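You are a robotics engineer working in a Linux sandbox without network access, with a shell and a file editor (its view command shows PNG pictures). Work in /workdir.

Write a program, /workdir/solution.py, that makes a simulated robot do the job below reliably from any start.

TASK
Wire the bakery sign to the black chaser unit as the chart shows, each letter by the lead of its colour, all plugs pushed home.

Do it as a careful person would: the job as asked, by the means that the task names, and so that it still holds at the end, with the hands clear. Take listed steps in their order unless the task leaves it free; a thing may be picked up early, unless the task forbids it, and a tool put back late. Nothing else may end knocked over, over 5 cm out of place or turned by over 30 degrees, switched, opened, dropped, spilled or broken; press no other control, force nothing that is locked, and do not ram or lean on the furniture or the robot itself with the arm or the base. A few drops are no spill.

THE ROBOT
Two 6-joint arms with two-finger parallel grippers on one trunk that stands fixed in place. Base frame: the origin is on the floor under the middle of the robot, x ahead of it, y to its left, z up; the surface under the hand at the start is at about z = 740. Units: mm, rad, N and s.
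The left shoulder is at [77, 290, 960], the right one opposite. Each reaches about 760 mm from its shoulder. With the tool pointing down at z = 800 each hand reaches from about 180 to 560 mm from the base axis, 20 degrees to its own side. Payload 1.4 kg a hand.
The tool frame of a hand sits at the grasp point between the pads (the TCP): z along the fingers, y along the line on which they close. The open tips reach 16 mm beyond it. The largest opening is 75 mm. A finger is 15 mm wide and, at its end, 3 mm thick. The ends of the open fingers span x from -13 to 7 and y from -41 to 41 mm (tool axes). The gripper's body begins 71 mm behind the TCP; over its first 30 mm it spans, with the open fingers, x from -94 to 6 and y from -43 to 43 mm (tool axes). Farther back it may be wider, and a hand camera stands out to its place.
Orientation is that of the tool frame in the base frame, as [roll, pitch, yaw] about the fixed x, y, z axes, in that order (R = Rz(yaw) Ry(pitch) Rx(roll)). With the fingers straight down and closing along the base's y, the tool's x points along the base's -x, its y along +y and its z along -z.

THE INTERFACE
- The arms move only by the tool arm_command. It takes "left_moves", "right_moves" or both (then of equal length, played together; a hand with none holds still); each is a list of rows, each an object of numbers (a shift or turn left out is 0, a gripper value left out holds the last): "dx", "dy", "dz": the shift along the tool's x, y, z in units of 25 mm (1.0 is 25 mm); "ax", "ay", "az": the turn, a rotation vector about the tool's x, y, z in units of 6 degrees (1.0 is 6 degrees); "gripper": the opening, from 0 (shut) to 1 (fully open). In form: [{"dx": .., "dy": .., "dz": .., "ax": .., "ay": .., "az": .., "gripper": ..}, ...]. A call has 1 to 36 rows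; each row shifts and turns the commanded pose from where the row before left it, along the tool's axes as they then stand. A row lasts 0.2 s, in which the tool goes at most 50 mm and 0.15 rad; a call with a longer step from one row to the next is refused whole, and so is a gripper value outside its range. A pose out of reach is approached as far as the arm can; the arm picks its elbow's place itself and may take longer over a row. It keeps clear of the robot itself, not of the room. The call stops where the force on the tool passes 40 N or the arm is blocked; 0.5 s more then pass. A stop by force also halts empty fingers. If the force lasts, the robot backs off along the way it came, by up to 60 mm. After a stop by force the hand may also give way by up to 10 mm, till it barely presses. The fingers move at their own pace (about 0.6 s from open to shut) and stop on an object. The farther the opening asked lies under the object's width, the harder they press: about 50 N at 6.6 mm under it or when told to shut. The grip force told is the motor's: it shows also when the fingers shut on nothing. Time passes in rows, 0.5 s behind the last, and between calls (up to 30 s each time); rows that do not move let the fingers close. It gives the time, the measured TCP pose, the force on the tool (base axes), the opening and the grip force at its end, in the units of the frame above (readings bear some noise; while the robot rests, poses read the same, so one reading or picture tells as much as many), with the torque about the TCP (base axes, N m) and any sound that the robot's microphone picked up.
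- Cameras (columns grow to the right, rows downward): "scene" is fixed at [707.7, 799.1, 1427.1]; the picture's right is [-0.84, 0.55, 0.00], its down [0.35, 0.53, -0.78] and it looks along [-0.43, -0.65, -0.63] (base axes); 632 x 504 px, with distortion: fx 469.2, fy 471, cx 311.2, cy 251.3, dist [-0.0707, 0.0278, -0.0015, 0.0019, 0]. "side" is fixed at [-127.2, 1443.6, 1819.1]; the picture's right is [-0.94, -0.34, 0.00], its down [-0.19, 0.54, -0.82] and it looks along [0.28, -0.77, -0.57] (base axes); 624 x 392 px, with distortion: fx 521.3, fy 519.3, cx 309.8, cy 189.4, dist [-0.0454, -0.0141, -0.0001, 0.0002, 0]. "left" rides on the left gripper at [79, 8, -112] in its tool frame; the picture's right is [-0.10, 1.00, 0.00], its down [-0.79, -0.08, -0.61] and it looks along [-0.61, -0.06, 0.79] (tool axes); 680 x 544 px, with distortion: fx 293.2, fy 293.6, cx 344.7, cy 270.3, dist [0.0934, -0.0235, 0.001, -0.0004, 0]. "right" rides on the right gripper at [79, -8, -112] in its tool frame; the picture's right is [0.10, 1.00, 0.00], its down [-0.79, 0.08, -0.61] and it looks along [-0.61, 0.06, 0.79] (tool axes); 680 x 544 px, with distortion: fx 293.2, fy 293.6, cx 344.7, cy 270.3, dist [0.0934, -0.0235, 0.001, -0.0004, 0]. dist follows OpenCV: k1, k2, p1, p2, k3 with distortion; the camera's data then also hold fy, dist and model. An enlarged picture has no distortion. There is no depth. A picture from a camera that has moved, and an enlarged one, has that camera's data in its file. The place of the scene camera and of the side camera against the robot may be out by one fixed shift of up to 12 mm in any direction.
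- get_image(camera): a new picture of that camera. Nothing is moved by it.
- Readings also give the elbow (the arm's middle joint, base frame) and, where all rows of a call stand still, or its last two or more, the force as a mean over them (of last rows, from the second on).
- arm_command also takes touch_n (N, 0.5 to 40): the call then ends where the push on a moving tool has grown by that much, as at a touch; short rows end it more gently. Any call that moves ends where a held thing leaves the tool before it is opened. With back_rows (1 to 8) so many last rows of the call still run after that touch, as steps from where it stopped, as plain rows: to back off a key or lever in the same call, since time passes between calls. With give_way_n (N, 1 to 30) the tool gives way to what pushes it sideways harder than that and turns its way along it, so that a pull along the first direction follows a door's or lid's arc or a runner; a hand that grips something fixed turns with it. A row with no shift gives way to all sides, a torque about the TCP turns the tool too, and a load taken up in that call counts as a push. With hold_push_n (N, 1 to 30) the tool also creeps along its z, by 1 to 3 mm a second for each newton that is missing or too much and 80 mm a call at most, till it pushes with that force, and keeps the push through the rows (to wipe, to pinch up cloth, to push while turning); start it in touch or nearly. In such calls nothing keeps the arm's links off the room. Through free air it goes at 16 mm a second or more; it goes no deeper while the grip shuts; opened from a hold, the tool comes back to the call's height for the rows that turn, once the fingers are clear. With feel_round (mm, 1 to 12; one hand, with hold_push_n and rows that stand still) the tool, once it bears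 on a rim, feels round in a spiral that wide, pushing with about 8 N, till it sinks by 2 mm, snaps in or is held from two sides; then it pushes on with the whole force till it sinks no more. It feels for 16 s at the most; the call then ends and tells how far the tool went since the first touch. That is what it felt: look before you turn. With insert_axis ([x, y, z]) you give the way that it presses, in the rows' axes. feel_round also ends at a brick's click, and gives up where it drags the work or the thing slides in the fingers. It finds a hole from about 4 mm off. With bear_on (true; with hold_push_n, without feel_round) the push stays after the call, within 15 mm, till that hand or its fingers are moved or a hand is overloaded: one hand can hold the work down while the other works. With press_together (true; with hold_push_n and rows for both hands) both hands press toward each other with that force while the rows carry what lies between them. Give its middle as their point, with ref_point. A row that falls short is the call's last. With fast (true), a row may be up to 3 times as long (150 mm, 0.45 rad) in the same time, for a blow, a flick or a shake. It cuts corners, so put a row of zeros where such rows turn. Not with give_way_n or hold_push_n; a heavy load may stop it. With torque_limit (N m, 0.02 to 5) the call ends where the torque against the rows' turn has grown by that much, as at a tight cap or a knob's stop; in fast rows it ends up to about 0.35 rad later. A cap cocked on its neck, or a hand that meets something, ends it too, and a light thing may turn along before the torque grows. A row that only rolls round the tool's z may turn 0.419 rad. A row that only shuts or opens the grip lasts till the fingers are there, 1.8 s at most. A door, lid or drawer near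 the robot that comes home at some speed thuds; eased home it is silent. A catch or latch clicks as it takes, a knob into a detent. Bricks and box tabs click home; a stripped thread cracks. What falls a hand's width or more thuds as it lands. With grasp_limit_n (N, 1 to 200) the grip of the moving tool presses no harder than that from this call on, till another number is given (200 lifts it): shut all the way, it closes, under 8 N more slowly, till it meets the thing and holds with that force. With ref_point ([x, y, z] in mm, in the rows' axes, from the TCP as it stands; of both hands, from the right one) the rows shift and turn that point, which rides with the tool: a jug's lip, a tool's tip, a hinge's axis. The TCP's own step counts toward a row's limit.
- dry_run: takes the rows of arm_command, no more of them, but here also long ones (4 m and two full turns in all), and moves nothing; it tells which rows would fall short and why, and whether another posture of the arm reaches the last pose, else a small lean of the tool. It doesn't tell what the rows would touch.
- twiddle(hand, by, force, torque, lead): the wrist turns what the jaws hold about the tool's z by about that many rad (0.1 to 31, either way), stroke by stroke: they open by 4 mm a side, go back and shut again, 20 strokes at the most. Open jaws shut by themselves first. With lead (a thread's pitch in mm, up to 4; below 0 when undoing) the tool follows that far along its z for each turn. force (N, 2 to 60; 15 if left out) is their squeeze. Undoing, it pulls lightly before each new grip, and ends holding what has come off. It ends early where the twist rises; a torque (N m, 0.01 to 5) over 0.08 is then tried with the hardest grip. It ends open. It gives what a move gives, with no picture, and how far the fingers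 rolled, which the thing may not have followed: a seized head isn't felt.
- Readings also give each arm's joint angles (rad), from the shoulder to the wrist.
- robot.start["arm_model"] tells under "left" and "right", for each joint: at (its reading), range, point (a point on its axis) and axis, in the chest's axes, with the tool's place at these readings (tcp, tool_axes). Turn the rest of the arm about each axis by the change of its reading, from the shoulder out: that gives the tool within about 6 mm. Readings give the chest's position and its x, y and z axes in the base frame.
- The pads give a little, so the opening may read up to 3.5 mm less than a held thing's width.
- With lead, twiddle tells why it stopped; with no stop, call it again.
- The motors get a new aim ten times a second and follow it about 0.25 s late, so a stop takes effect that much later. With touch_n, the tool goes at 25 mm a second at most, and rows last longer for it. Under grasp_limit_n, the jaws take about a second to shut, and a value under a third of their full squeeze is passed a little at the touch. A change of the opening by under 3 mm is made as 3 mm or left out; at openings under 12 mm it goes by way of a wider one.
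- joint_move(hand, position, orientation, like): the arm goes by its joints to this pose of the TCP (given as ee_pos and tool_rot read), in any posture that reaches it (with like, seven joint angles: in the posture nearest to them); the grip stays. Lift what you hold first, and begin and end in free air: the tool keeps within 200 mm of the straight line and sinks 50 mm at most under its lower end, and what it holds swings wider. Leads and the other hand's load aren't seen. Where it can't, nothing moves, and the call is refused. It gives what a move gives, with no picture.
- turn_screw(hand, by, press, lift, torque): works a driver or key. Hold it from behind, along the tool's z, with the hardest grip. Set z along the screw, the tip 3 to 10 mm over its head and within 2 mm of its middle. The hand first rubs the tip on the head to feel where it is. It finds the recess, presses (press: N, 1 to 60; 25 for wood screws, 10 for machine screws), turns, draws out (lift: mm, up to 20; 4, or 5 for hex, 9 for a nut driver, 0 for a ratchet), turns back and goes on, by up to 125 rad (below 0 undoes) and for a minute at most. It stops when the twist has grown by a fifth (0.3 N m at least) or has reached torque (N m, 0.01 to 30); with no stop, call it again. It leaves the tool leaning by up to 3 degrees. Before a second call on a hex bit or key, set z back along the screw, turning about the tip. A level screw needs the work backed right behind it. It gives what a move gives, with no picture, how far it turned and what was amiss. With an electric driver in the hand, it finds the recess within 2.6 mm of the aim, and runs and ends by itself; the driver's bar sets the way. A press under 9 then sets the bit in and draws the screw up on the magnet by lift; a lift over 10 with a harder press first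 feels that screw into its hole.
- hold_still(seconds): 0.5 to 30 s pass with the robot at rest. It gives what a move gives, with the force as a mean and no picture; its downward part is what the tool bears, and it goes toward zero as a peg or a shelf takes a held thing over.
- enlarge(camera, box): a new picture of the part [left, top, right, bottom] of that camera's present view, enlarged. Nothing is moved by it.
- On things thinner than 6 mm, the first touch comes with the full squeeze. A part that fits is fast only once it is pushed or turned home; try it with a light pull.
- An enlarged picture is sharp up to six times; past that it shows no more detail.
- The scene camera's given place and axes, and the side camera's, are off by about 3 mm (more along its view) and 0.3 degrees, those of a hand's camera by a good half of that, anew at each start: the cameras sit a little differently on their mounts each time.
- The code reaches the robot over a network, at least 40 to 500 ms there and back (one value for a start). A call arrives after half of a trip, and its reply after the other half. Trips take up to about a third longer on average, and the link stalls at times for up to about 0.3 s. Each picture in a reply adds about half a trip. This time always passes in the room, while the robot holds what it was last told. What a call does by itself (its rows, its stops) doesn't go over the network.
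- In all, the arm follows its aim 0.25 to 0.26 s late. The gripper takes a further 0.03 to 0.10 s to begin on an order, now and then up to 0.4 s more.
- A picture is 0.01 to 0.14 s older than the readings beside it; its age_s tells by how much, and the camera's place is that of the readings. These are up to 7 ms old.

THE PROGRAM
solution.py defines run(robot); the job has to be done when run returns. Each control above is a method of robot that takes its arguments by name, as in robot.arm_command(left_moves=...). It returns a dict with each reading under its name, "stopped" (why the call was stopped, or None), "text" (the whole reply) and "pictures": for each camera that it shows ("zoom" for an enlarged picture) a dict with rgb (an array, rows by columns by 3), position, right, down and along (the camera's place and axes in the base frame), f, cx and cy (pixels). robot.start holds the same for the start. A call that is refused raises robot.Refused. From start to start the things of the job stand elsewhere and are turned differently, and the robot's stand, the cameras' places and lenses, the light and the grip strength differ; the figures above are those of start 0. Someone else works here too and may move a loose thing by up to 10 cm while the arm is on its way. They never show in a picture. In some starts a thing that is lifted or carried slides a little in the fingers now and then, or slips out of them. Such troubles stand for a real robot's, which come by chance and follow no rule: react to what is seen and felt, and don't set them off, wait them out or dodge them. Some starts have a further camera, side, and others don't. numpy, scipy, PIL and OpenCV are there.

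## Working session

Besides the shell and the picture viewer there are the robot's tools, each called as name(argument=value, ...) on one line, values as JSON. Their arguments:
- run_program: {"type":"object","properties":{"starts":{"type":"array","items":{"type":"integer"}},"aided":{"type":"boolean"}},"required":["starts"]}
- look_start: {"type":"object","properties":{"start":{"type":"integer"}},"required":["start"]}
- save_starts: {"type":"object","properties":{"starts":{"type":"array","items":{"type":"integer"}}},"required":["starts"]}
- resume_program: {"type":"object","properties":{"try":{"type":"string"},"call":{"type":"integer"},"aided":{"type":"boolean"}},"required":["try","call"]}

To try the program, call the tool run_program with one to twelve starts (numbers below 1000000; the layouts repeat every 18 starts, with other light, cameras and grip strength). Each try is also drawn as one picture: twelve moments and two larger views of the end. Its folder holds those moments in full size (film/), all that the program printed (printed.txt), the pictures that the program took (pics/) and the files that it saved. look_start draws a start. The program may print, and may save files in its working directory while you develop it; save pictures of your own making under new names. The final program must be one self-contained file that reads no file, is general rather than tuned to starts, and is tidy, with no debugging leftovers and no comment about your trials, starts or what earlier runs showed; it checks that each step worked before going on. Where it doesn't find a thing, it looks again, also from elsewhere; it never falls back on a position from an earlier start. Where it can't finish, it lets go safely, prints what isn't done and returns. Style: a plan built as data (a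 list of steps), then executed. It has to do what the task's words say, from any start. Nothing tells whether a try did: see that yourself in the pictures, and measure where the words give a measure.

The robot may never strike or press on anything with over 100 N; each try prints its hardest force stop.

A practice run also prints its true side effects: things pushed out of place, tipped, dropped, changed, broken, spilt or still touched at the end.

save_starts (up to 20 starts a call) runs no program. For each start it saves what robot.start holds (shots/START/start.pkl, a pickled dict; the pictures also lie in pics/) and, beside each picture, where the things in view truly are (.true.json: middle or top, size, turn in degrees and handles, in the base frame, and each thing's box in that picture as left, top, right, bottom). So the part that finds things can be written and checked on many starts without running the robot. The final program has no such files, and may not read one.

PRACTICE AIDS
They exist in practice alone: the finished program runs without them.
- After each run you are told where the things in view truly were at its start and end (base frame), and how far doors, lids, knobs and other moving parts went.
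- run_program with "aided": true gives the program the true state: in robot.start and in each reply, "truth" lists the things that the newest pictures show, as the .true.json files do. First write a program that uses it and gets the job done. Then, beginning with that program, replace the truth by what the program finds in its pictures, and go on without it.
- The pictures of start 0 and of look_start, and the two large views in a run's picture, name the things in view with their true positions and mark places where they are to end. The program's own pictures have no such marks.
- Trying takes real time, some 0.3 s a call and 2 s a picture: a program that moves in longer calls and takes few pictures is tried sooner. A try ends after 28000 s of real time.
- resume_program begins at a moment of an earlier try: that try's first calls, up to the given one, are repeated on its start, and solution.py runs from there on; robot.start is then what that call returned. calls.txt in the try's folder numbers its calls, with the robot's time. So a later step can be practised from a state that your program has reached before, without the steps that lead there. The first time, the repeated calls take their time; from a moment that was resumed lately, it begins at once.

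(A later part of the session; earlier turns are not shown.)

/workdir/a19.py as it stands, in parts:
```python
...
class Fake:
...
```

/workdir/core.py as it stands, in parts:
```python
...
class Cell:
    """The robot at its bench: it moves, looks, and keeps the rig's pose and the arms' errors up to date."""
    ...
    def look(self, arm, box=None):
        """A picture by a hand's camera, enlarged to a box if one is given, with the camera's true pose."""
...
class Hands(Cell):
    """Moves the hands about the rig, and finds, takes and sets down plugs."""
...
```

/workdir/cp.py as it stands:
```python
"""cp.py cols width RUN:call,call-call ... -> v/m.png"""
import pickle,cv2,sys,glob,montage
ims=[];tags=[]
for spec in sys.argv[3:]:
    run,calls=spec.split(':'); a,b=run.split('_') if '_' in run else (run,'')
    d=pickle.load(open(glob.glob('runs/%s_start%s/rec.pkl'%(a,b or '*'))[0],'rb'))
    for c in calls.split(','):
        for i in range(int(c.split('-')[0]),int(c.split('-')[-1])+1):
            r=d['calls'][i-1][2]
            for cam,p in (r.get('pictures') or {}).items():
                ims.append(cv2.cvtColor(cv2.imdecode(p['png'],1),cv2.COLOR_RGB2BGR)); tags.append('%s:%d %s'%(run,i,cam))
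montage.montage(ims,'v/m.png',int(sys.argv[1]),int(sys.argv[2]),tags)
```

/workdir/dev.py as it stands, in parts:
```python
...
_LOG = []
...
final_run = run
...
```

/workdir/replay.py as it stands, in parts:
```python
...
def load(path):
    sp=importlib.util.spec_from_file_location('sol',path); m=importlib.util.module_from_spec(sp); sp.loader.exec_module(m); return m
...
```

run_program(starts=[4,1,2,5,8,10], aided=true)

```text
start 4: the program ran to its end; ended at 1323 s after 612 calls; force stops 3, the hardest at 40 N; side effects: none; picture: runs/035_start4/film.png
truly, at the start (base frame, mm): green jumper lead middle [456.0, -256.0, 743.0]; green barrel plug middle [305.0, -241.0, 746.0], turned -89.0 degrees; green barrel plug middle [597.0, -309.0, 753.0], turned -121.0 degrees; red jumper lead middle [551.0, 431.0, 743.0]; red barrel plug middle [400.0, 404.0, 746.0], turned -80.0 degrees; red barrel plug middle [701.0, 461.0, 746.0], turned -79.0 degrees; yellow jumper lead middle [476.0, -326.0, 743.0]; yellow barrel plug middle [323.0, -326.0, 746.0], turned -90.0 degrees; yellow barrel plug middle [629.0, -324.0, 746.0], turned -90.0 degrees; blue jumper lead middle [552.0, 335.0, 743.0]; blue barrel plug middle [407.0, 287.0, 746.0], turned -71.0 degrees; blue barrel plug middle [697.0, 385.0, 746.0], turned -71.0 degrees; white jumper lead middle [452.0, 396.0, 743.0]; white barrel plug middle [299.0, 396.0, 746.0], turned -93.0 degrees; white barrel plug middle [605.0, 404.0, 746.0], turned -89.0 degrees; orange jumper lead middle [553.0, -220.0, 743.0]
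truly, at the end (base frame, mm): green jumper lead middle [443.0, 221.0, 786.0]; green barrel plug middle [382.0, 190.0, 788.0], turned -139.0 degrees; green barrel plug middle [543.0, 295.0, 770.0], turned 20.0 degrees; red jumper lead middle [445.0, 156.0, 786.0]; red barrel plug middle [381.0, 150.0, 788.0], turned -116.0 degrees; red barrel plug middle [543.0, 213.0, 770.0], turned 8.0 degrees; yellow jumper lead middle [434.0, 150.0, 786.0]; yellow barrel plug middle [382.0, 110.0, 788.0], turned -36.0 degrees; yellow barrel plug middle [543.0, 131.0, 770.0], turned -161.0 degrees; blue jumper lead middle [441.0, 83.0, 787.0]; blue barrel plug middle [381.0, 70.0, 788.0], turned -125.0 degrees; blue barrel plug middle [543.0, 49.0, 770.0], turned 168.0 degrees; white jumper lead middle [453.0, 26.0, 787.0]; white barrel plug middle [382.0, 30.0, 788.0], turned -131.0 degrees; white barrel plug middle [543.0, -33.0, 770.0], turned -90.0 degrees; orange jumper lead middle [442.0, -47.0, 781.0]
All twelve plugs are home.
 yC:.17 yS:..13 bC:.21 bS:..19 wC:.17 wS:..23!...............19 rC:.17 rS:.13 gC:s.13 gS:.16 oC:.21 oS:..19

start 1: the program ran to its end; ended at 1038 s after 560 calls; force stops 1, the hardest at 40 N; side effects: none; picture: runs/035_start1/film.png
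truly, at the start (base frame, mm): green jumper lead middle [434.0, -312.0, 743.0]; green barrel plug middle [281.0, -315.0, 746.0], turned -89.0 degrees; green barrel plug middle [588.0, -309.0, 746.0], turned -89.0 degrees; red jumper lead middle [513.0, 418.0, 743.0]; red barrel plug middle [360.0, 414.0, 746.0], turned -89.0 degrees; red barrel plug middle [666.0, 427.0, 746.0], turned -87.0 degrees; yellow jumper lead middle [433.0, -362.0, 743.0]; yellow barrel plug middle [280.0, -350.0, 746.0], turned -94.0 degrees; yellow barrel plug middle [586.0, -372.0, 746.0], turned -94.0 degrees; blue jumper lead middle [427.0, 333.0, 743.0]; blue barrel plug middle [274.0, 332.0, 746.0], turned -89.0 degrees; blue barrel plug middle [581.0, 335.0, 746.0], turned -89.0 degrees; white jumper lead middle [404.0, 398.0, 743.0]; white barrel plug middle [252.0, 420.0, 746.0], turned -98.0 degrees; white barrel plug middle [555.0, 378.0, 746.0], turned -98.0 degrees; orange jumper lead middle [458.0, -244.0, 743.0]
truly, at the end (base frame, mm): green jumper lead middle [379.0, 203.0, 775.0]; green barrel plug middle [332.0, 139.0, 788.0], turned -30.0 degrees; green barrel plug middle [493.0, 245.0, 770.0], turned -30.0 degrees; red jumper lead middle [392.0, 107.0, 778.0]; red barrel plug middle [332.0, 99.0, 788.0], turned -129.0 degrees; red barrel plug middle [493.0, 163.0, 770.0], turned -20.0 degrees; yellow jumper lead middle [386.0, 98.0, 780.0]; yellow barrel plug middle [332.0, 59.0, 788.0], turned -35.0 degrees; yellow barrel plug middle [493.0, 81.0, 770.0], turned -90.0 degrees; blue jumper lead middle [389.0, 25.0, 777.0]; blue barrel plug middle [331.0, 20.0, 789.0], turned -137.0 degrees; blue barrel plug middle [493.0, -1.0, 770.0], turned -90.0 degrees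; white jumper lead middle [391.0, -41.0, 774.0]; white barrel plug middle [332.0, -21.0, 788.0], turned -140.0 degrees; white barrel plug middle [493.0, -83.0, 770.0], turned -90.0 degrees; orange jumper lead middle [392.0, -96.0, 781.0]
plug the white lead into letter R: the fingers did not close on the plug
plug the white lead into letter R: the fingers did not close on the plug
All twelve plugs are home.
 yC:.17 yS:.13 bC:.17 bS:..21 wC:....21 wS:sTsTs.13 rC:.27 rS:.13 gC:..17 gS:.13 oC:.21 oS:.19

start 2: the program ran to its end; ended at 1016 s after 552 calls; force stops 0; side effects: none; picture: runs/035_start2/film.png
truly, at the start (base frame, mm): green jumper lead middle [597.0, -190.0, 743.0]; green barrel plug middle [444.0, -186.0, 746.0], turned -91.0 degrees; green barrel plug middle [751.0, -194.0, 746.0], turned -91.0 degrees; red jumper lead middle [534.0, 500.0, 743.0]; red barrel plug middle [381.0, 493.0, 746.0], turned -87.0 degrees; red barrel plug middle [687.0, 509.0, 746.0], turned -85.0 degrees; yellow jumper lead middle [485.0, -293.0, 743.0]; yellow barrel plug middle [333.0, -273.0, 746.0], turned -97.0 degrees; yellow barrel plug middle [637.0, -311.0, 746.0], turned -97.0 degrees; blue jumper lead middle [572.0, 391.0, 743.0]; blue barrel plug middle [421.0, 363.0, 746.0], turned -79.0 degrees; blue barrel plug middle [722.0, 421.0, 746.0], turned -79.0 degrees; white jumper lead middle [450.0, 461.0, 743.0]; white barrel plug middle [305.0, 412.0, 746.0], turned -75.0 degrees; white barrel plug middle [583.0, 534.0, 747.0], turned -55.0 degrees; orange jumper lead middle [484.0, -207.0, 743.0]
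truly, at the end (base frame, mm): green jumper lead middle [443.0, 221.0, 785.0]; green barrel plug middle [381.0, 190.0, 788.0], turned -138.0 degrees; green barrel plug middle [543.0, 295.0, 770.0], turned 90.0 degrees; red jumper lead middle [445.0, 154.0, 789.0]; red barrel plug middle [382.0, 150.0, 788.0], turned -130.0 degrees; red barrel plug middle [543.0, 213.0, 770.0], turned 18.0 degrees; yellow jumper lead middle [434.0, 151.0, 786.0]; yellow barrel plug middle [382.0, 110.0, 788.0], turned -37.0 degrees; yellow barrel plug middle [543.0, 131.0, 769.0], turned -168.0 degrees; blue jumper lead middle [441.0, 82.0, 774.0]; blue barrel plug middle [381.0, 70.0, 788.0], turned -125.0 degrees; blue barrel plug middle [543.0, 49.0, 770.0], turned -90.0 degrees; white jumper lead middle [441.0, 11.0, 775.0]; white barrel plug middle [381.0, 30.0, 788.0], turned -130.0 degrees; white barrel plug middle [543.0, -33.0, 770.0], turned -90.0 degrees; orange jumper lead middle [443.0, -48.0, 780.0]
All twelve plugs are home.
 yC:.13 yS:..16 bC:.17 bS:..19 wC:..17 wS:..16 rC:.13 rS:.16 gC:s.17 gS:.16 oC:.13 oS:.19

start 5: the program ran to its end; ended at 978 s after 551 calls; force stops 0; side effects: none; picture: runs/035_start5/film.png
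truly, at the start (base frame, mm): green jumper lead middle [460.0, -358.0, 743.0]; green barrel plug middle [307.0, -357.0, 746.0], turned -90.0 degrees; green barrel plug middle [613.0, -357.0, 746.0], turned -90.0 degrees; red jumper lead middle [482.0, 314.0, 744.0]; red barrel plug middle [344.0, 250.0, 746.0], turned -67.0 degrees; red barrel plug middle [621.0, 379.0, 746.0], turned -67.0 degrees; yellow jumper lead middle [428.0, -411.0, 743.0]; yellow barrel plug middle [275.0, -418.0, 746.0], turned -87.0 degrees; yellow barrel plug middle [581.0, -402.0, 746.0], turned -87.0 degrees; blue jumper lead middle [518.0, 285.0, 744.0]; blue barrel plug middle [366.0, 292.0, 747.0], turned -94.0 degrees; blue barrel plug middle [671.0, 285.0, 746.0], turned -89.0 degrees; white jumper lead middle [442.0, 307.0, 743.0]; white barrel plug middle [290.0, 317.0, 746.0], turned -94.0 degrees; white barrel plug middle [595.0, 304.0, 746.0], turned -89.0 degrees; orange jumper lead middle [408.0, -279.0, 743.0]
truly, at the end (base frame, mm): green jumper lead middle [387.0, 144.0, 776.0]; green barrel plug middle [332.0, 89.0, 788.0], turned -34.0 degrees; green barrel plug middle [493.0, 195.0, 770.0], turned -52.0 degrees; red jumper lead middle [394.0, 54.0, 783.0]; red barrel plug middle [332.0, 49.0, 788.0], turned -147.0 degrees; red barrel plug middle [493.0, 113.0, 770.0], turned -20.0 degrees; yellow jumper lead middle [389.0, 46.0, 779.0]; yellow barrel plug middle [332.0, 10.0, 788.0], turned -40.0 degrees; yellow barrel plug middle [493.0, 31.0, 770.0], turned -91.0 degrees; blue jumper lead middle [389.0, -29.0, 775.0]; blue barrel plug middle [333.0, -30.0, 788.0], turned -155.0 degrees; blue barrel plug middle [493.0, -51.0, 770.0], turned -90.0 degrees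; white jumper lead middle [390.0, -88.0, 775.0]; white barrel plug middle [331.0, -70.0, 788.0], turned -144.0 degrees; white barrel plug middle [493.0, -133.0, 769.0], turned -92.0 degrees; orange jumper lead middle [395.0, -143.0, 790.0]
plug the white lead into letter R: the plug is not where it was
plug the white lead into letter R: the fingers did not close on the plug
plug the white lead into letter R: the plug has left the fingers
All twelve plugs are home.
 bC:.17 bS:..16 yC:.17 yS:.16 wC:.13 wS:sTsTsTs.13 rC:.17 rS:.19 gC:.17 gS:.13 oC:.17 oS:.19

start 8: the program ran to its end; ended at 961 s after 507 calls; force stops 0; side effects: none; picture: runs/035_start8/film.png
truly, at the start (base frame, mm): green jumper lead middle [505.0, -318.0, 743.0]; green barrel plug middle [354.0, -290.0, 747.0], turned -100.0 degrees; green barrel plug middle [655.0, -345.0, 746.0], turned -100.0 degrees; red jumper lead middle [500.0, 301.0, 745.0]; red barrel plug middle [355.0, 343.0, 748.0], turned -114.0 degrees; red barrel plug middle [653.0, 291.0, 746.0], turned -90.0 degrees; yellow jumper lead middle [397.0, -365.0, 743.0]; yellow barrel plug middle [244.0, -357.0, 746.0], turned -93.0 degrees; yellow barrel plug middle [550.0, -373.0, 746.0], turned -93.0 degrees; blue jumper lead middle [421.0, 302.0, 744.0]; blue barrel plug middle [268.0, 299.0, 746.0], turned -87.0 degrees; blue barrel plug middle [574.0, 298.0, 747.0], turned -94.0 degrees; white jumper lead middle [392.0, 299.0, 745.0]; white barrel plug middle [249.0, 247.0, 746.0], turned -72.0 degrees; white barrel plug middle [538.0, 346.0, 746.0], turned -78.0 degrees; orange jumper lead middle [411.0, -301.0, 743.0]
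truly, at the end (base frame, mm): green jumper lead middle [377.0, 153.0, 777.0]; green barrel plug middle [331.0, 89.0, 788.0], turned -34.0 degrees; green barrel plug middle [493.0, 195.0, 770.0], turned -90.0 degrees; red jumper lead middle [391.0, 52.0, 784.0]; red barrel plug middle [333.0, 49.0, 788.0], turned -147.0 degrees; red barrel plug middle [493.0, 113.0, 770.0], turned 30.0 degrees; yellow jumper lead middle [380.0, 53.0, 786.0]; yellow barrel plug middle [332.0, 10.0, 788.0], turned 4.0 degrees; yellow barrel plug middle [493.0, 31.0, 770.0], turned -91.0 degrees; blue jumper lead middle [390.0, -23.0, 776.0]; blue barrel plug middle [332.0, -30.0, 788.0], turned -139.0 degrees; blue barrel plug middle [493.0, -51.0, 769.0], turned -90.0 degrees; white jumper lead middle [388.0, -93.0, 776.0]; white barrel plug middle [331.0, -70.0, 789.0], turned -142.0 degrees; white barrel plug middle [493.0, -133.0, 769.0], turned -91.0 degrees; orange jumper lead middle [392.0, -146.0, 780.0]
All twelve plugs are home.
 bC:..17 bS:.13 yC:..13 yS:.13 wC:..17 wS:.16 rC:.13 rS:.13 gC:.17 gS:.16 oC:.13 oS:..13

start 10: the program ran to its end; ended at 949 s after 531 calls; force stops 2, the hardest at 40 N; side effects: none; picture: runs/035_start10/film.png
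truly, at the start (base frame, mm): green jumper lead middle [510.0, -229.0, 743.0]; green barrel plug middle [359.0, -210.0, 746.0], turned -102.0 degrees; green barrel plug middle [662.0, -219.0, 746.0], turned -80.0 degrees; red jumper lead middle [475.0, 456.0, 743.0]; red barrel plug middle [323.0, 434.0, 746.0], turned -82.0 degrees; red barrel plug middle [627.0, 478.0, 746.0], turned -82.0 degrees; yellow jumper lead middle [540.0, -352.0, 743.0]; yellow barrel plug middle [388.0, -336.0, 746.0], turned -96.0 degrees; yellow barrel plug middle [693.0, -366.0, 746.0], turned -96.0 degrees; blue jumper lead middle [519.0, 328.0, 743.0]; blue barrel plug middle [366.0, 331.0, 746.0], turned -91.0 degrees; blue barrel plug middle [672.0, 326.0, 746.0], turned -91.0 degrees; white jumper lead middle [448.0, 380.0, 743.0]; white barrel plug middle [295.0, 395.0, 746.0], turned -95.0 degrees; white barrel plug middle [601.0, 367.0, 746.0], turned -95.0 degrees; orange jumper lead middle [486.0, -277.0, 743.0]
truly, at the end (base frame, mm): green jumper lead middle [432.0, 200.0, 775.0]; green barrel plug middle [382.0, 139.0, 788.0], turned -35.0 degrees; green barrel plug middle [543.0, 245.0, 770.0], turned -8.0 degrees; red jumper lead middle [444.0, 103.0, 784.0]; red barrel plug middle [381.0, 99.0, 788.0], turned -123.0 degrees; red barrel plug middle [543.0, 163.0, 770.0], turned 11.0 degrees; yellow jumper lead middle [444.0, 88.0, 777.0]; yellow barrel plug middle [382.0, 60.0, 788.0], turned -40.0 degrees; yellow barrel plug middle [542.0, 81.0, 770.0], turned -90.0 degrees; blue jumper lead middle [440.0, 28.0, 776.0]; blue barrel plug middle [382.0, 21.0, 788.0], turned -131.0 degrees; blue barrel plug middle [543.0, -1.0, 770.0], turned -90.0 degrees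; white jumper lead middle [441.0, -38.0, 775.0]; white barrel plug middle [382.0, -20.0, 788.0], turned -136.0 degrees; white barrel plug middle [543.0, -83.0, 770.0], turned -90.0 degrees; orange jumper lead middle [442.0, -98.0, 779.0]
All twelve plugs are home.
 yC:.21 yS:.13 bC:.17 bS:..19 wC:.17 wS:...16 rC:.13 rS:.16 gC:.17 gS:s.19 oC:.21 oS:.21
```

```bash
cd /workdir; grep -n "stopped" runs/035_*/log.txt | cut -c1-200; echo; awk '/white lead into letter/,/red lead into output/' runs/035_start4/log.txt | cut -c1-170
```

```text
runs/035_start1/log.txt:94: 265    [stopped: stopped in row 2 (right hand): the held thing left the tool; the commanded pose is now the measured one]
runs/035_start1/log.txt:123: 344    [stopped: stopped in row 2 (left hand): the force on the tool passed its limit at 40 N (the readings are from after the stop); the commanded pose is now the measure
runs/035_start10/log.txt:110: 307    [stopped: stopped in row 4 (left hand): the force on the tool passed its limit at 40 N (the readings are from after the stop); the commanded pose is now the measur
runs/035_start10/log.txt:139: 379    [stopped: stopped in row 10 (right hand): the force on the tool passed its limit at 40 N (the readings are from after the stop); the commanded pose is now the meas
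runs/035_start4/log.txt:95: 264    [stopped: stopped in row 11 (right hand): the force on the tool passed its limit at 40 N (the readings are from after the stop); the commanded pose is now the measur
runs/035_start4/log.txt:97: 265    [stopped: stopped in row 14 (right hand): the force on the tool passed its limit at 40 N (the readings are from after the stop); the commanded pose is now the measur
runs/035_start4/log.txt:99: 266    [stopped: stopped in row 13 (right hand): the force on the tool passed its limit at 40 N (the readings are from after the stop); the commanded pose is now the measur
runs/035_start5/log.txt:96: 264    [stopped: stopped in row 4 (right hand): the held thing left the tool; the commanded pose is now the measured one]

 233 ===== plug the white lead into letter R t=499
 236 survey right white [('0.84', 'rig [ 149.1 -227.5  -29.6] h -69')] [array([  8., -61.,  12.]), array([ 157., -228.,  -30.])]
 237 close look 0.94 q 0.94 rig [ 148.1 -225.   -29.4] h -70 moved [-1.   2.5  0.2]
 237 take right Take(way=1, tilt=22, roll=8, back=4.6, opening=30, skew=0)
 239 close look 1.00 q 1.00 rig [ 148.7 -223.8  -29.3] h -70 moved [0.5 1.2 0.2]
 244 shut 12.50 off [-2.4  0.2 -0.7]
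 247 in hand 0.52 c [-8.6 -0.8 14.5] g -67.9 tip [-29.9  -0.9  23.2] guess c [-7.5  0.  17.7] g -67.7
 249 insert right sign spin 0
 254 face: last -0.2 light 1.0 pressed 2.4 [ 7.  -1.9] [ 2.4  5.1 -1.7] [-20.3  -6.8   1.2]
 257 peck [ 0.  -0.2] landed [-1.8 -3.8] gain 0.1 [ 2.5 -3.1 -2.9]
 260 peck [ 0.  -0.2] landed [-0.8  3.8] gain 3.1 [ 5.5 -2.2  4.7]
 261    shove 13: depth 3.3 [ 4.3 -1.2  3.7] 12.20
 262    shove 16: depth 4.7 [ 5.7 -0.8  4.6] 12.20
 263    shove 19: depth 5.3 [ 6.3 -0.6  4.1] 12.20
 264    [stopped: stopped in row 11 (right hand): the force on the tool passed its limit at 40 N (the readings are from after the stop); the commanded pose is now the mea
 264    shove 21: depth 5.5 [ 6.5 -1.3  3.4] 12.20
 265    [stopped: stopped in row 14 (right hand): the force on the tool passed its limit at 40 N (the readings are from after the stop); the commanded pose is now the mea
 265    shove 22: depth 5.3 [ 6.3 -1.3  3.5] 12.20
 266    [stopped: stopped in row 13 (right hand): the force on the tool passed its limit at 40 N (the readings are from after the stop); the commanded pose is now the mea
 266    shove 23: depth 5.2 [ 6.1 -1.3  3.2] 12.20
 270 in hand 0.23 c [-15.7  -1.8  11.8] g -55.0 tip [-34.6  -1.8  25. ] guess c [-7.5  0.  17.7] g -67.7
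 272 insert right sign spin 0
 277 face: last 2.0 light 2.9 pressed 5.9 [4.3 6.7] [5.9 1.5 8.4] [-6.9 -4.  -4.6]
 280 peck [ 0. -1.] landed [3.8 7. ] gain -0.3 [5.6 0.2 8.1]
 283 peck [ 0. -1.] landed [3.2 5.8] gain -0.2 [ 5.7 -0.9  7.4]
 286 peck [ 0. -1.] landed [2.8 5.6] gain -0.2 [ 5.7 -1.   7.5]
 289 peck [ 0. -1.] landed [2.6 5.5] gain -0.2 [ 5.7 -1.2  7. ]
 292 peck [ 0. -1.] landed [0.7 4.7] gain -0.4 [ 5.5 -1.4  6.5]
 295 peck [ 0. -1.] landed [0.7 4.7] gain -0.5 [ 5.3 -1.6  5.8]
 298 peck [ 0. -1.] landed [0.5 4.3] gain -0.8 [ 5.1 -1.6  5.7]
 301 peck [ 0. -1.] landed [-0.3  3.8] gain -0.8 [ 5.  -2.   5.1]
 304 peck [ 0. -1.] landed [-0.3  3.6] gain -0.8 [ 5.  -2.   4.9]
 307 peck [ 0. -1.] landed [-0.7  3.3] gain -1.1 [ 4.8 -2.1  4.6]
 310 peck [ 0. -1.] landed [-0.7  2.5] gain -1.4 [ 4.4 -2.4  3.7]
 313 peck [ 0. -1.] landed [-1. -3.] gain -3.0 [ 2.9 -2.6 -3.7]
 316 peck [ 0.  -0.8] landed [-2.1 -8.4] gain -1.1 [ 2.3 -3.  -7.8]
 319 peck [ 0.  -0.8] landed [-16.9 -26.8] gain -3.5 [ -0.1 -22.8 -25.2]
 322 in hand 0.66 c [-12.8  -0.5  19.2] g -79.4 tip [-35.4  -0.6  23.4] guess c [-7.5  0.  17.7] g -67.7
 324 insert right sign spin 12
 330 face: last 3.6 light 3.5 pressed 6.2 [8.8 0.8] [6.2 7.  3. ] [-6.2  1.2  0.3]
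 333 peck [ 0.  -1.5] landed [-0.6 -1.3] gain 2.2 [ 8.4 -1.6  0.2]
 334    shove 13: depth 4.7 [ 8.2 -0.4 -0.8] 12.20
 335    shove 16: depth 5.8 [ 9.3 -0.1 -0.1] 12.20
 336    [heard: snap]
 336    shove 19: depth 9.7 [13.2  0.4 -0.6] 12.20
 339 ===== plug the red lead into output 2 t=757
```

```bash
cd /workdir; for s in 1 5; do awk '/white lead into letter/,/red lead into output/' runs/035_start$s/log.txt | cut -c1-220; done
```

```text
 241 ===== plug the white lead into letter R t=448
 244 survey right white [('0.95', 'rig [ 162.8 -228.4  -29.6] h -60')] [array([ 13., -61.,  12.]), array([ 176., -228.,  -30.])]
 244 shift right Take(way=1, tilt=15, roll=15, back=23, opening=18, skew=0) to rig [ 106.1 -186.4  -29.6] h -60 (0, -18, 18)
 246 close look 0.69 q 0.84 rig [ 159.3 -229.1  -29.6] h -61 moved [-3.4 -0.6  0.1]
 251 shut 1.70 off [1.4 3.3 0.8]
 256 shut 0.00 off [0.1 0.1 0.1]
 257 TROUBLE the fingers did not close on the plug
 259 survey right white [('0.97', 'rig [ 162.7 -238.1  -29.6] h -60')] [array([ 13., -61.,  12.]), array([ 176., -237.,  -30.])]
 259 shift right Take(way=1, tilt=15, roll=15, back=23, opening=18, skew=0) to rig [  95.  -224.5  -29.6] h -60 (0, -18, 18)
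 261 close look 0.72 q 0.86 rig [ 159.4 -238.1  -29.4] h -60 moved [-3.3 -0.   0.2]
 265    [stopped: stopped in row 2 (right hand): the held thing left the tool; the commanded pose is now the measured one]
 265 shut 0.00 off [-0.6  0.  -1. ]
 270 shut 0.70 off [1.  1.6 0.6]
 271 TROUBLE the fingers did not close on the plug
 273 survey right white [('0.97', 'rig [ 162.4 -239.2  -29.6] h -57')] [array([ 13., -61.,  12.]), array([ 176., -238.,  -30.])]
 273 shift right Take(way=-1, tilt=-15, roll=0, back=23, opening=18, skew=0) to rig [  95.  -224.5  -29.6] h -57 (0, -18, 18)
 275 close look 0.97 q 0.90 rig [ 161.5 -237.8  -29.8] h -57 moved [-0.8  1.4 -0.2]
 280 shut 12.20 off [-0.4 -2.1 -2.1]
 287 survey right white [('0.92', 'rig [  99.9 -251.9  -29.6] h -78')] [array([ 13., -60.,  12.]), array([ 113., -251.,  -29.])]
 287 take right Take(way=1, tilt=22, roll=0, back=4.6, opening=30, skew=0)
 289 close look 1.00 q 1.00 rig [  97.6 -250.9  -29.4] h -80 moved [-2.3  1.   0.3]
 294 shut 12.70 off [ 0.2  0.6 -0.4]
 297 in hand 0.57 c [-8.7 -0.8 15.6] g -68.0 tip [-30.   -0.9  24.2] guess c [-8.   0.  15.2] g -67.9
 299 insert right sign spin 0
 304 face: last 0.5 light 1.4 pressed 3.5 [7.9 1.2] [3.5 6.1 2.2] [-10.5  -2.3   2.1]
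 307 peck [ 0.  -0.5] landed [-2.9  0.6] gain 2.2 [ 5.7 -4.5  1.8]
 308    [heard: snap]
 308    shove 13: depth 8.7 [10.1 -3.4  0.6] 12.00
 311 ===== plug the red lead into output 2 t=573
 232 ===== plug the white lead into letter R t=415
 235 survey right white [('0.88', 'rig [ 162.  -203.7  -29.6] h -63')] [array([  2., -63.,  12.]), array([ 166., -207.,  -30.])]
 236 close look 0.93 q 0.98 rig [ 162.  -201.4  -29.4] h -64 moved [-0.   2.3  0.2]
 236 shift right Take(way=1, tilt=15, roll=15, back=23, opening=18, skew=0) to rig [ 106.1 -186.4  -29.6] h -64 (0, -18, 18)
 238 close look 0.68 q 0.31 rig [ 157.  -193.7  -29.5] h 131 moved [-5.   7.7 -0. ]
 238 TROUBLE the plug is not where it was
 240 survey right white [('0.89', 'rig [ 162.1 -203.6  -29.6] h -63')] [array([  2., -63.,  12.]), array([ 166., -207.,  -30.])]
 241 close look 0.92 q 0.98 rig [ 162.  -201.6  -29.4] h -63 moved [-0.1  2.   0.2]
 241 shift right Take(way=1, tilt=15, roll=15, back=23, opening=18, skew=0) to rig [ 106.1 -186.4  -29.6] h -63 (0, -18, 18)
 243 close look 0.77 q 0.80 rig [ 161.7 -203.   -29.5] h -63 moved [-0.3 -1.3 -0. ]
 247 shut 0.00 off [-0.9  0.2 -0.2]
 252 shut 0.00 off [ 0.1  0.7 -0.2]
 253 TROUBLE the fingers did not close on the plug
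 255 survey right white [('0.87', 'rig [ 162.6 -204.1  -29.6] h -66')] [array([  2., -63.,  12.]), array([ 167., -207.,  -30.])]
 256 close look 0.94 q 0.98 rig [ 162.9 -202.2  -29.5] h -67 moved [0.2 2.  0.2]
 256 shift right Take(way=1, tilt=15, roll=15, back=23, opening=18, skew=0) to rig [ 106.1 -186.4  -29.6] h -67 (0, -18, 18)
 258 close look 0.74 q 0.80 rig [ 161.4 -201.5  -29.5] h -66 moved [-1.5  0.6 -0.1]
 263 shut 2.90 off [-0.4  0.3  0.4]
 264    [stopped: stopped in row 4 (right hand): the held thing left the tool; the commanded pose is now the measured one]
 264 TROUBLE the plug has left the fingers
 268 survey right white [('0.89', 'rig [ 162.3 -209.7  -29.6] h -60')] [array([  2., -63.,  12.]), array([ 166., -214.,  -30.])]
 269 close look 0.92 q 0.98 rig [ 162.2 -208.1  -29.4] h -63 moved [-0.1  1.6  0.2]
 269 shift right Take(way=1, tilt=15, roll=15, back=23, opening=18, skew=0) to rig [ 106.1 -186.4  -29.6] h -63 (0, -18, 18)
 271 close look 0.71 q 0.77 rig [ 161.4 -210.2  -29.5] h -63 moved [-0.8 -2.1 -0.1]
 276 shut 3.20 off [2.5 1.7 1.7]
 283 survey right white [('0.86', 'rig [ 134.5 -226.8  -29.6] h -66')] [array([  3., -63.,  13.]), array([ 137., -230.,  -29.])]
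 284 close look 0.93 q 0.95 rig [ 134.1 -227.   -29.5] h -68 moved [-0.4 -0.3  0.1]
 284 take right Take(way=1, tilt=22, roll=0, back=4.6, opening=30, skew=0)
 286 close look 0.99 q 0.99 rig [ 134.4 -225.8  -29.3] h -68 moved [0.3 1.2 0.2]
 291 shut 12.50 off [1.7 0.6 1.3]
 294 in hand 0.57 c [-6.7 -0.8 17.2] g -67.9 tip [-28.   -1.   25.9] guess c [-6.7  0.  16.5] g -67.7
 296 insert right sign spin 0
 301 face: last 2.3 light 3.2 pressed 5.2 [9.2 0.1] [5.2 8.2 1. ] [-12.7  -2.8   2.6]
 304 peck [ 0. -1.] landed [-1.6 -1. ] gain 3.4 [ 8.6 -3.  -0. ]
 305    [heard: snap]
 305    shove 13: depth 8.9 [12.1 -2.1 -1.2] 12.00
 308 ===== plug the red lead into output 2 t=542
```

```bash
cd /workdir; python3 cp.py 3 500 035_4:239,247,249,270,272,322; python3 - <<'E'
import pickle,numpy as np
np.set_printoptions(precision=1,suppress=True)
d=pickle.load(open('/workdir/runs/035_start4/rec.pkl','rb'))
for i in range(258,281):
    n,k,r=d['calls'][i-1]
    t=[x for x in (r.get('truth') or []) if x['name']=='white barrel plug'] if r.get('pictures') else []
    print(i,n,len(k.get('right_moves',[])),r.get('right_ee_pos'),r.get('right_tool_rot'),r.get('right_ft_force'),r.get('right_grip_width'),r.get('heard'),[(x['centre'],x.get('tilt')) for x in t])
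E
```

```text
258 arm_command 12 [511.3, -31.8, 778.8] [3.122, 0.4, -3.135] [-4.0, -3.5, -2.9] 12.2 None []
259 arm_command 7 [518.9, -30.5, 789.5] [3.115, 0.41, -3.141] [-6.8, -4.0, -1.5] 12.2 None []
260 arm_command 6 [524.0, -31.8, 790.1] [3.114, 0.42, 3.136] [-15.4, -6.1, -1.5] 12.2 None []
261 arm_command 11 [523.2, -31.1, 790.1] [3.119, 0.391, -3.135] [-12.6, -6.2, -2.3] 12.2 None []
262 arm_command 25 [524.4, -30.4, 790.5] [3.114, 0.407, 3.138] [-1.9, -0.6, -2.8] 12.2 None []
263 arm_command 29 [525.0, -30.2, 789.9] [3.107, 0.41, 3.133] [-14.2, -7.2, -4.3] 12.2 None []
264 arm_command 30 [525.4, -31.0, 789.9] [3.109, 0.389, 3.135] [8.0, 7.3, 1.7] 12.2 None []
265 arm_command 36 [525.1, -31.4, 789.6] [3.093, 0.403, 3.135] [-3.4, -2.5, -1.8] 12.2 None []
266 arm_command 33 [524.8, -31.6, 788.9] [3.084, 0.416, 3.135] [0.7, 2.6, -0.8] 12.2 None []
267 arm_command 5 [522.1, -27.5, 788.9] [3.112, 0.445, 3.136] [5.4, 2.4, -4.1] 12.2 None []
268 arm_command 6 [521.1, -26.4, 787.5] [3.096, 0.494, 3.114] [11.3, 5.6, -5.1] 12.2 None []
269 arm_command 4 [519.7, -24.9, 785.6] [3.068, 0.56, 3.077] [15.4, 6.0, -7.6] 12.2 None []
270 enlarge 0 None None None None None [([382.0, 30.0, 788.0], 2), ([539.0, -32.0, 769.0], 92)]
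271 arm_command 8 [518.5, -26.2, 790.3] [3.07, 0.49, 3.089] [6.6, 0.7, -6.0] 12.2 None []
272 get_image 0 None None None None None [([382.0, 30.0, 788.0], 2), ([538.0, -32.0, 773.0], 81)]
273 arm_command 4 [518.9, -25.1, 791.2] [3.11, 0.454, 3.126] [-3.1, -7.7, -4.8] 12.2 None []
274 arm_command 7 [519.6, -24.6, 791.7] [3.119, 0.444, 3.131] [-3.7, -7.5, -3.7] 12.2 None []
275 arm_command 2 [520.3, -25.0, 791.8] [3.129, 0.428, -3.14] [-4.6, -5.4, -3.2] 12.2 None []
276 arm_command 2 [521.3, -25.6, 793.2] [3.136, 0.419, -3.136] [2.6, -0.2, -3.5] 12.2 None []
277 arm_command 5 [524.3, -27.7, 793.8] [3.136, 0.42, -3.14] [-6.9, -4.0, -4.6] 12.2 None []
278 arm_command 14 [520.6, -25.7, 792.2] [3.119, 0.429, -3.135] [9.7, 4.0, -1.3] 12.2 None []
279 arm_command 4 [521.1, -26.2, 792.4] [3.108, 0.421, -3.138] [3.2, -0.1, -1.0] 12.2 None []
280 arm_command 6 [524.0, -29.4, 793.4] [3.114, 0.424, 3.138] [-11.4, -6.5, -3.9] 12.2 None []
```

View /workdir/v/m.png

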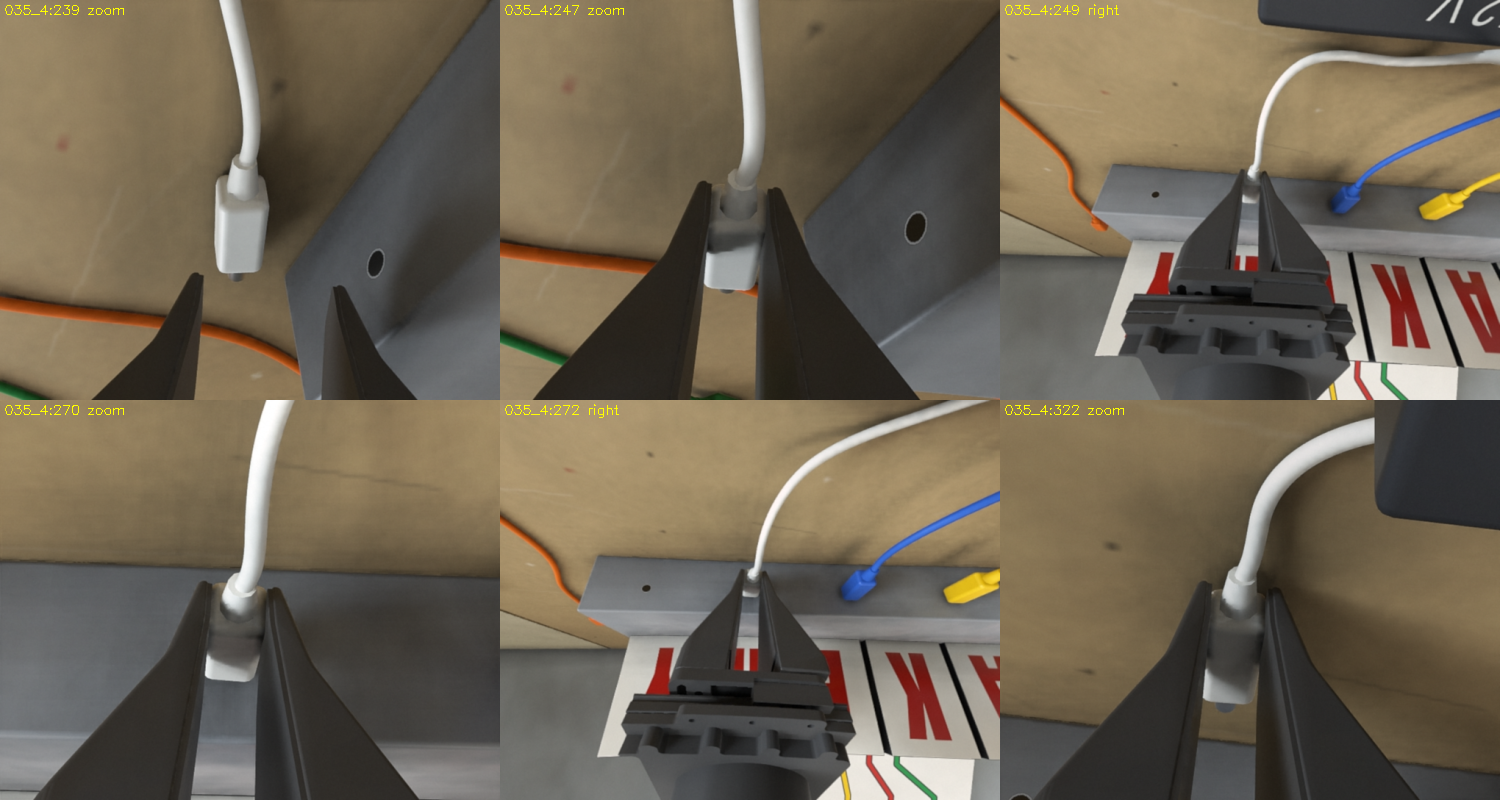

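```bash
cd /workdir; sed -n 112,128p runs/035_start1/log.txt | cut -c1-130; sed -n '103,114p;131,143p' runs/035_start10/log.txt | cut -c1-130; for r in runs/03[45]_*; do tail -1 $r/log.txt; done | tr ' ' '\n' | grep -o '[CS]:.*' | sed 's/[sT]//g; s/\.//g' | sort | uniq -c
```

```text
 311 ===== plug the red lead into output 2 t=573
 314 survey left red [('0.95', 'rig [ 27.9 375.5 -29.6] h -177')] [array([ 38., 376., -30.]), array([345., 389., -30.])]
 314 take left Take(way=-1, tilt=-10, roll=0, back=10.5, opening=30, skew=0)
 316 close look 1.00 q 0.87 rig [ 28.5 376.2 -29.3] h -177 moved [0.6 0.7 0.4]
 320 shut 12.50 off [ 1.3  0.5 -0.1]
 326 in hand 0.76 c [ 8.1  0.8 11.5] g 79.7 tip [30.7  0.8 15.6] guess c [ 5.9  0.  12.9] g 79.8
 331 pivoted [ 48.8 111.    4.9] 12.70
 334 in hand 0.78 c [-4.1  0.2 21.2] g 9.6 tip [-0.3 -0.  43.9] guess c [ 0.3  0.8 21.2] g 24.0
 334 landing [ 95.  224.5 -29.6] 25
 338 in hand 0.89 c [-7.1  0.9 25. ] g 22.2 tip [ 1.6  0.9 46.3] guess c [-4.1  0.2 21.2] g 9.6
 340 insert left chaser spin -37
 344    [stopped: stopped in row 2 (left hand): the force on the tool passed its limit at 40 N (the readings are from after the st
 345 face: last 1.0 light 2.8 pressed 3.8 [ 5.9 -1.7] [ 3.8  4.9 -4.4] [0.1 2.4 9.7]
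 348 peck [0. 2.] landed [-0.4 -1. ] gain 2.3 [ 6.1 -1.6 -0.7]
 349    shove 13: depth 4.5 [ 7.3  0.  -0.2] 12.00
 350    shove 17: depth 5.0 [ 7.8 -1.2  0.4] 12.00
 351    shove 21: depth 5.7 [ 8.4 -1.4  0.5] 12.00
 289 pivoted [ 51.4 110.8   4.5] 12.80
 292 in hand 0.88 c [-4.1  0.6 17.9] g 23.2 tip [ 4.9  0.7 39. ] guess c [-0.1  0.6 19.4] g 24.0
 292 landing [ 95.  224.5 -29.6] 25
 296 in hand 0.82 c [-3.8  0.4 16.4] g 23.2 tip [ 5.3  0.4 37.6] guess c [-4.1  0.6 17.9] g 23.2
 298 insert left chaser spin -32
 303 face: last 0.3 light 0.7 pressed 1.5 [ 6.5 -2.3] [ 1.5  6.2 -3.2] [-0.1  0.7 11.3]
 306 peck [0.  0.5] landed [-0.8  0.8] gain 3.3 [ 4.7 -1.1 -0.5]
 307    [stopped: stopped in row 4 (left hand): the force on the tool passed its limit at 40 N (the readings are from after the st
 307    [heard: snap]
 307    shove 13: depth 9.5 [10.2 -0.3  0.3] 12.00
 310 ===== plug the red lead into letter A t=549
 312 survey left red [('0.95', 'rig [110.9 198.3 -29.6] h 94')] [array([12., 66., 12.]), array([120., 207., -30.])]
 358 pivoted [  48.9 -111.8    3.5] 12.80
 361 in hand 0.80 c [-5.3 -0.9 19.5] g 20.6 tip [ 2.8 -0.9 41. ] guess c [-4.5 -0.7 19.5] g 24.0
 361 landing [-65.  278.5 -29.6] 48
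 365 in hand 0.87 c [-5.3 -1.1 19.9] g 22.3 tip [ 3.4 -1.1 41.2] guess c [-5.3 -0.9 19.5] g 20.6
 367 insert right chaser spin 56
 374 face: last 1.1 light 1.1 pressed 2.1 [8.6 1.7] [ 2.1  8.3 -4.9] [1.7 2.5 7.4]
 377 peck [0.  0.8] landed [0.1 0.9] gain 3.2 [ 5.4  1.  -0.1]
 378    shove 13: depth 5.4 [6.4 0.2 0.8] 12.00
 379    [stopped: stopped in row 10 (right hand): the force on the tool passed its limit at 40 N (the readings are from after the 
 379    [heard: snap]
 379    shove 17: depth 8.9 [10.   1.   1.6] 12.00
 382 ===== plug the green lead into letter B t=681
 385 survey left green [('0.87', 'rig [-73.5 263.7 -29.6] h 157')] [array([-68., 269., -30.]), array([ 10., 105.,  12.])]
     21 C:13
     34 C:17
      9 C:21
      1 C:25
      1 C:27
     24 S:13
     19 S:16
     19 S:19
      2 S:21
      1 S:23!19
      1 S:9!19
```

```bash
cd /workdir; cat replay.py; cat a29.py | head -40; nproc; grep "close look" runs/035_*/log.txt | awk '$7<0.72' | cut -c1-130
```

```text
import pickle, cv2, numpy as np, importlib.util, sys
class End(BaseException): pass
class Fake:
    class Refused(Exception): pass
    def __init__(s, folder, stop=None):
        d=pickle.load(open(folder+'/rec.pkl','rb')); s.start=d['start']; s.calls=d['calls']; s.i=0; s.stop=stop
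    def __getattr__(s,name):
        def call(**k):
            if s.i>=len(s.calls) or (s.stop and s.i>=s.stop): raise End()
            n,kk,r=s.calls[s.i]; s.i+=1
            if n!=name: print('replay diverged at',s.i,n,name); raise End()
            return unpack(r)
        return call
def unpack(r):
    r=dict(r)
    if r.get('pictures'): r['pictures']={c:dict(p,rgb=cv2.imdecode(p['png'],1)) for c,p in r['pictures'].items()}
    return r
def load(path):
    sp=importlib.util.spec_from_file_location('sol',path); m=importlib.util.module_from_spec(sp); sp.loader.exec_module(m); return m
def views(folder, m, errors=None):
    """All pictures of a run as Views with the arms' state, numbered by call."""
    f=Fake(folder); arms={n:m.Arm(n,f.start) for n in m.SIDE}; out={}
    if errors:
        for n in arms: arms[n].errors=errors[n]
    for i,(n,k,r) in enumerate(f.calls):
        if 'left_ee_pos' in r:
            for a in arms.values(): a.read(r)
        if r.get('pictures') and k.get('camera') in arms:
            r=unpack(r); v=m.View(list(r['pictures'].values())[0]); a=arms[k['camera']]
            v.arm,v.parts=a,a.error_motions(a.joints); v.pose=a.camera(v)[0]; v.truth=r.get('truth'); v.tools={n:b.pose for n,b in arms.items()}; v.width=a.width; v.zoom=n=='enlarge'
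            out[i+1]=v
    return out
def save(name,im): cv2.imwrite(name,np.clip(im,0,255).astype(np.uint8)[...,::-1] if im.ndim==3 else np.clip(im,0,255).astype(np.uint8))
"""held angle by votes on recorded looks"""
import re, sys, numpy as np, replay
m=replay.load('solution.py'); m.REC=type('R',(),dict(calls=[],truth=None,time=0))
for run in sys.argv[1:]:
    V=replay.views('runs/'+run,m); col=None; c=m.Hands.__new__(m.Hands); c.check_grip=lambda a:None; out=''; after=False
    for line in open('runs/%s/log.txt'%run):
        g=re.match(r'\s*\d+ ===== (\w+) (\w+)',line)
        if g: col=g[2]
        if 'pivoted' in line: after=True
        g=re.match(r'\s*(\d+) in hand (\S+) c \[(.*?)\] g (\S+) .*guess c \[(.*?)\] g (\S+)',line)
        if g and 0<float(g[4])<55:
            v=V[int(g[1])]; c.look_at=lambda *a:v; arm=type('A',(),dict(pose=v.tools[v.arm.name],middle=0))
            if after:
                p=np.array(g[5].split(),float); c.hold=m.held(p[0],p[2],float(g[6]))
                c.votes=-0.002*np.minimum(np.abs(m.HOLD_ANGLES-m.held_angle(c.hold)),25)-(m.HOLD_ANGLES<5); out+='\n%s %s'%(run[4:],col[:3])
            c.measure(arm,col,60 if after else 20); after=False
            out+='  old %s new %.1f (%s)'%(g[4],m.held_angle(c.hold),m._LOG[-1].split()[3])
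    print(out)
2
runs/035_start2/log.txt: 443 close look 0.55 q 0.28 rig [ 177.6 -297.6  -29.6] h 3 moved [0.7 3.9 0. ]
runs/035_start2/log.txt: 444 close look 0.53 q 0.40 rig [  66.2 -293.9  -29.6] h -174 moved [-10.8  -1.   -0. ]
runs/035_start2/log.txt: 445 close look 0.53 q 0.45 rig [ 142.3 -292.7  -29.6] h 162 moved [6.3 1.2 0. ]
runs/035_start2/log.txt: 448 close look 0.72 q 0.42 rig [ 251.1 -310.2  -29.6] h 10 moved [-3.6 -2.9 -0. ]
runs/035_start5/log.txt: 238 close look 0.68 q 0.31 rig [ 157.  -193.7  -29.5] h 131 moved [-5.   7.7 -0. ]
```

```bash
cd /workdir; cat src_v4/*.py dev.py > /tmp/old4.py; cat src_v3/*.py dev.py > /tmp/old3.py; cat > a31.py <<'E'
"""dump close looks of a recorded run"""
import sys, pickle, replay, numpy as np
path,run,stop=sys.argv[1],sys.argv[2],int(sys.argv[3])
m=replay.load(path); f=replay.Fake('runs/'+run,stop); m.REC=type('R',(),dict(calls=[],truth=None,time=0))
out=[]; old=m.Hands.close_look; look=m.Cell.look_at; last={}
def la(self,*a):
    last['v']=look(self,*a); return last['v']
m.Cell.look_at=la
def cl(self,arm,colour,plug,least):
    r=old(self,arm,colour,plug,least); v=last['v']
    out.append(dict(call=f.i,rgb=v.rgb,lens=v.lens,dist=v.dist,pose=v.pose,balance=arm.balance,colour=colour,plug=plug,floor=self.floor,rig=self.rig,truth=[t for t in f.calls[f.i-1][2].get('truth') or [] if t['name']==colour+' barrel plug'],line=m._LOG[-1])); return r
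m.Hands.close_look=cl
try: m.final_run(f)
except replay.End: pass
pickle.dump(out,open('/tmp/cl_%s.pkl'%run,'wb')); print(run,f.i,len(out))
E
export OMP_NUM_THREADS=1; (timeout 500 python3 a31.py /tmp/old4.py 034_start9 226 &  timeout 500 python3 a31.py /tmp/old4.py 034_start3 125; timeout 400 python3 a31.py /tmp/old4.py 034_start11 232; wait)
```

```text
034_start3 125 7
034_start9 226 12
034_start11 232 8
```

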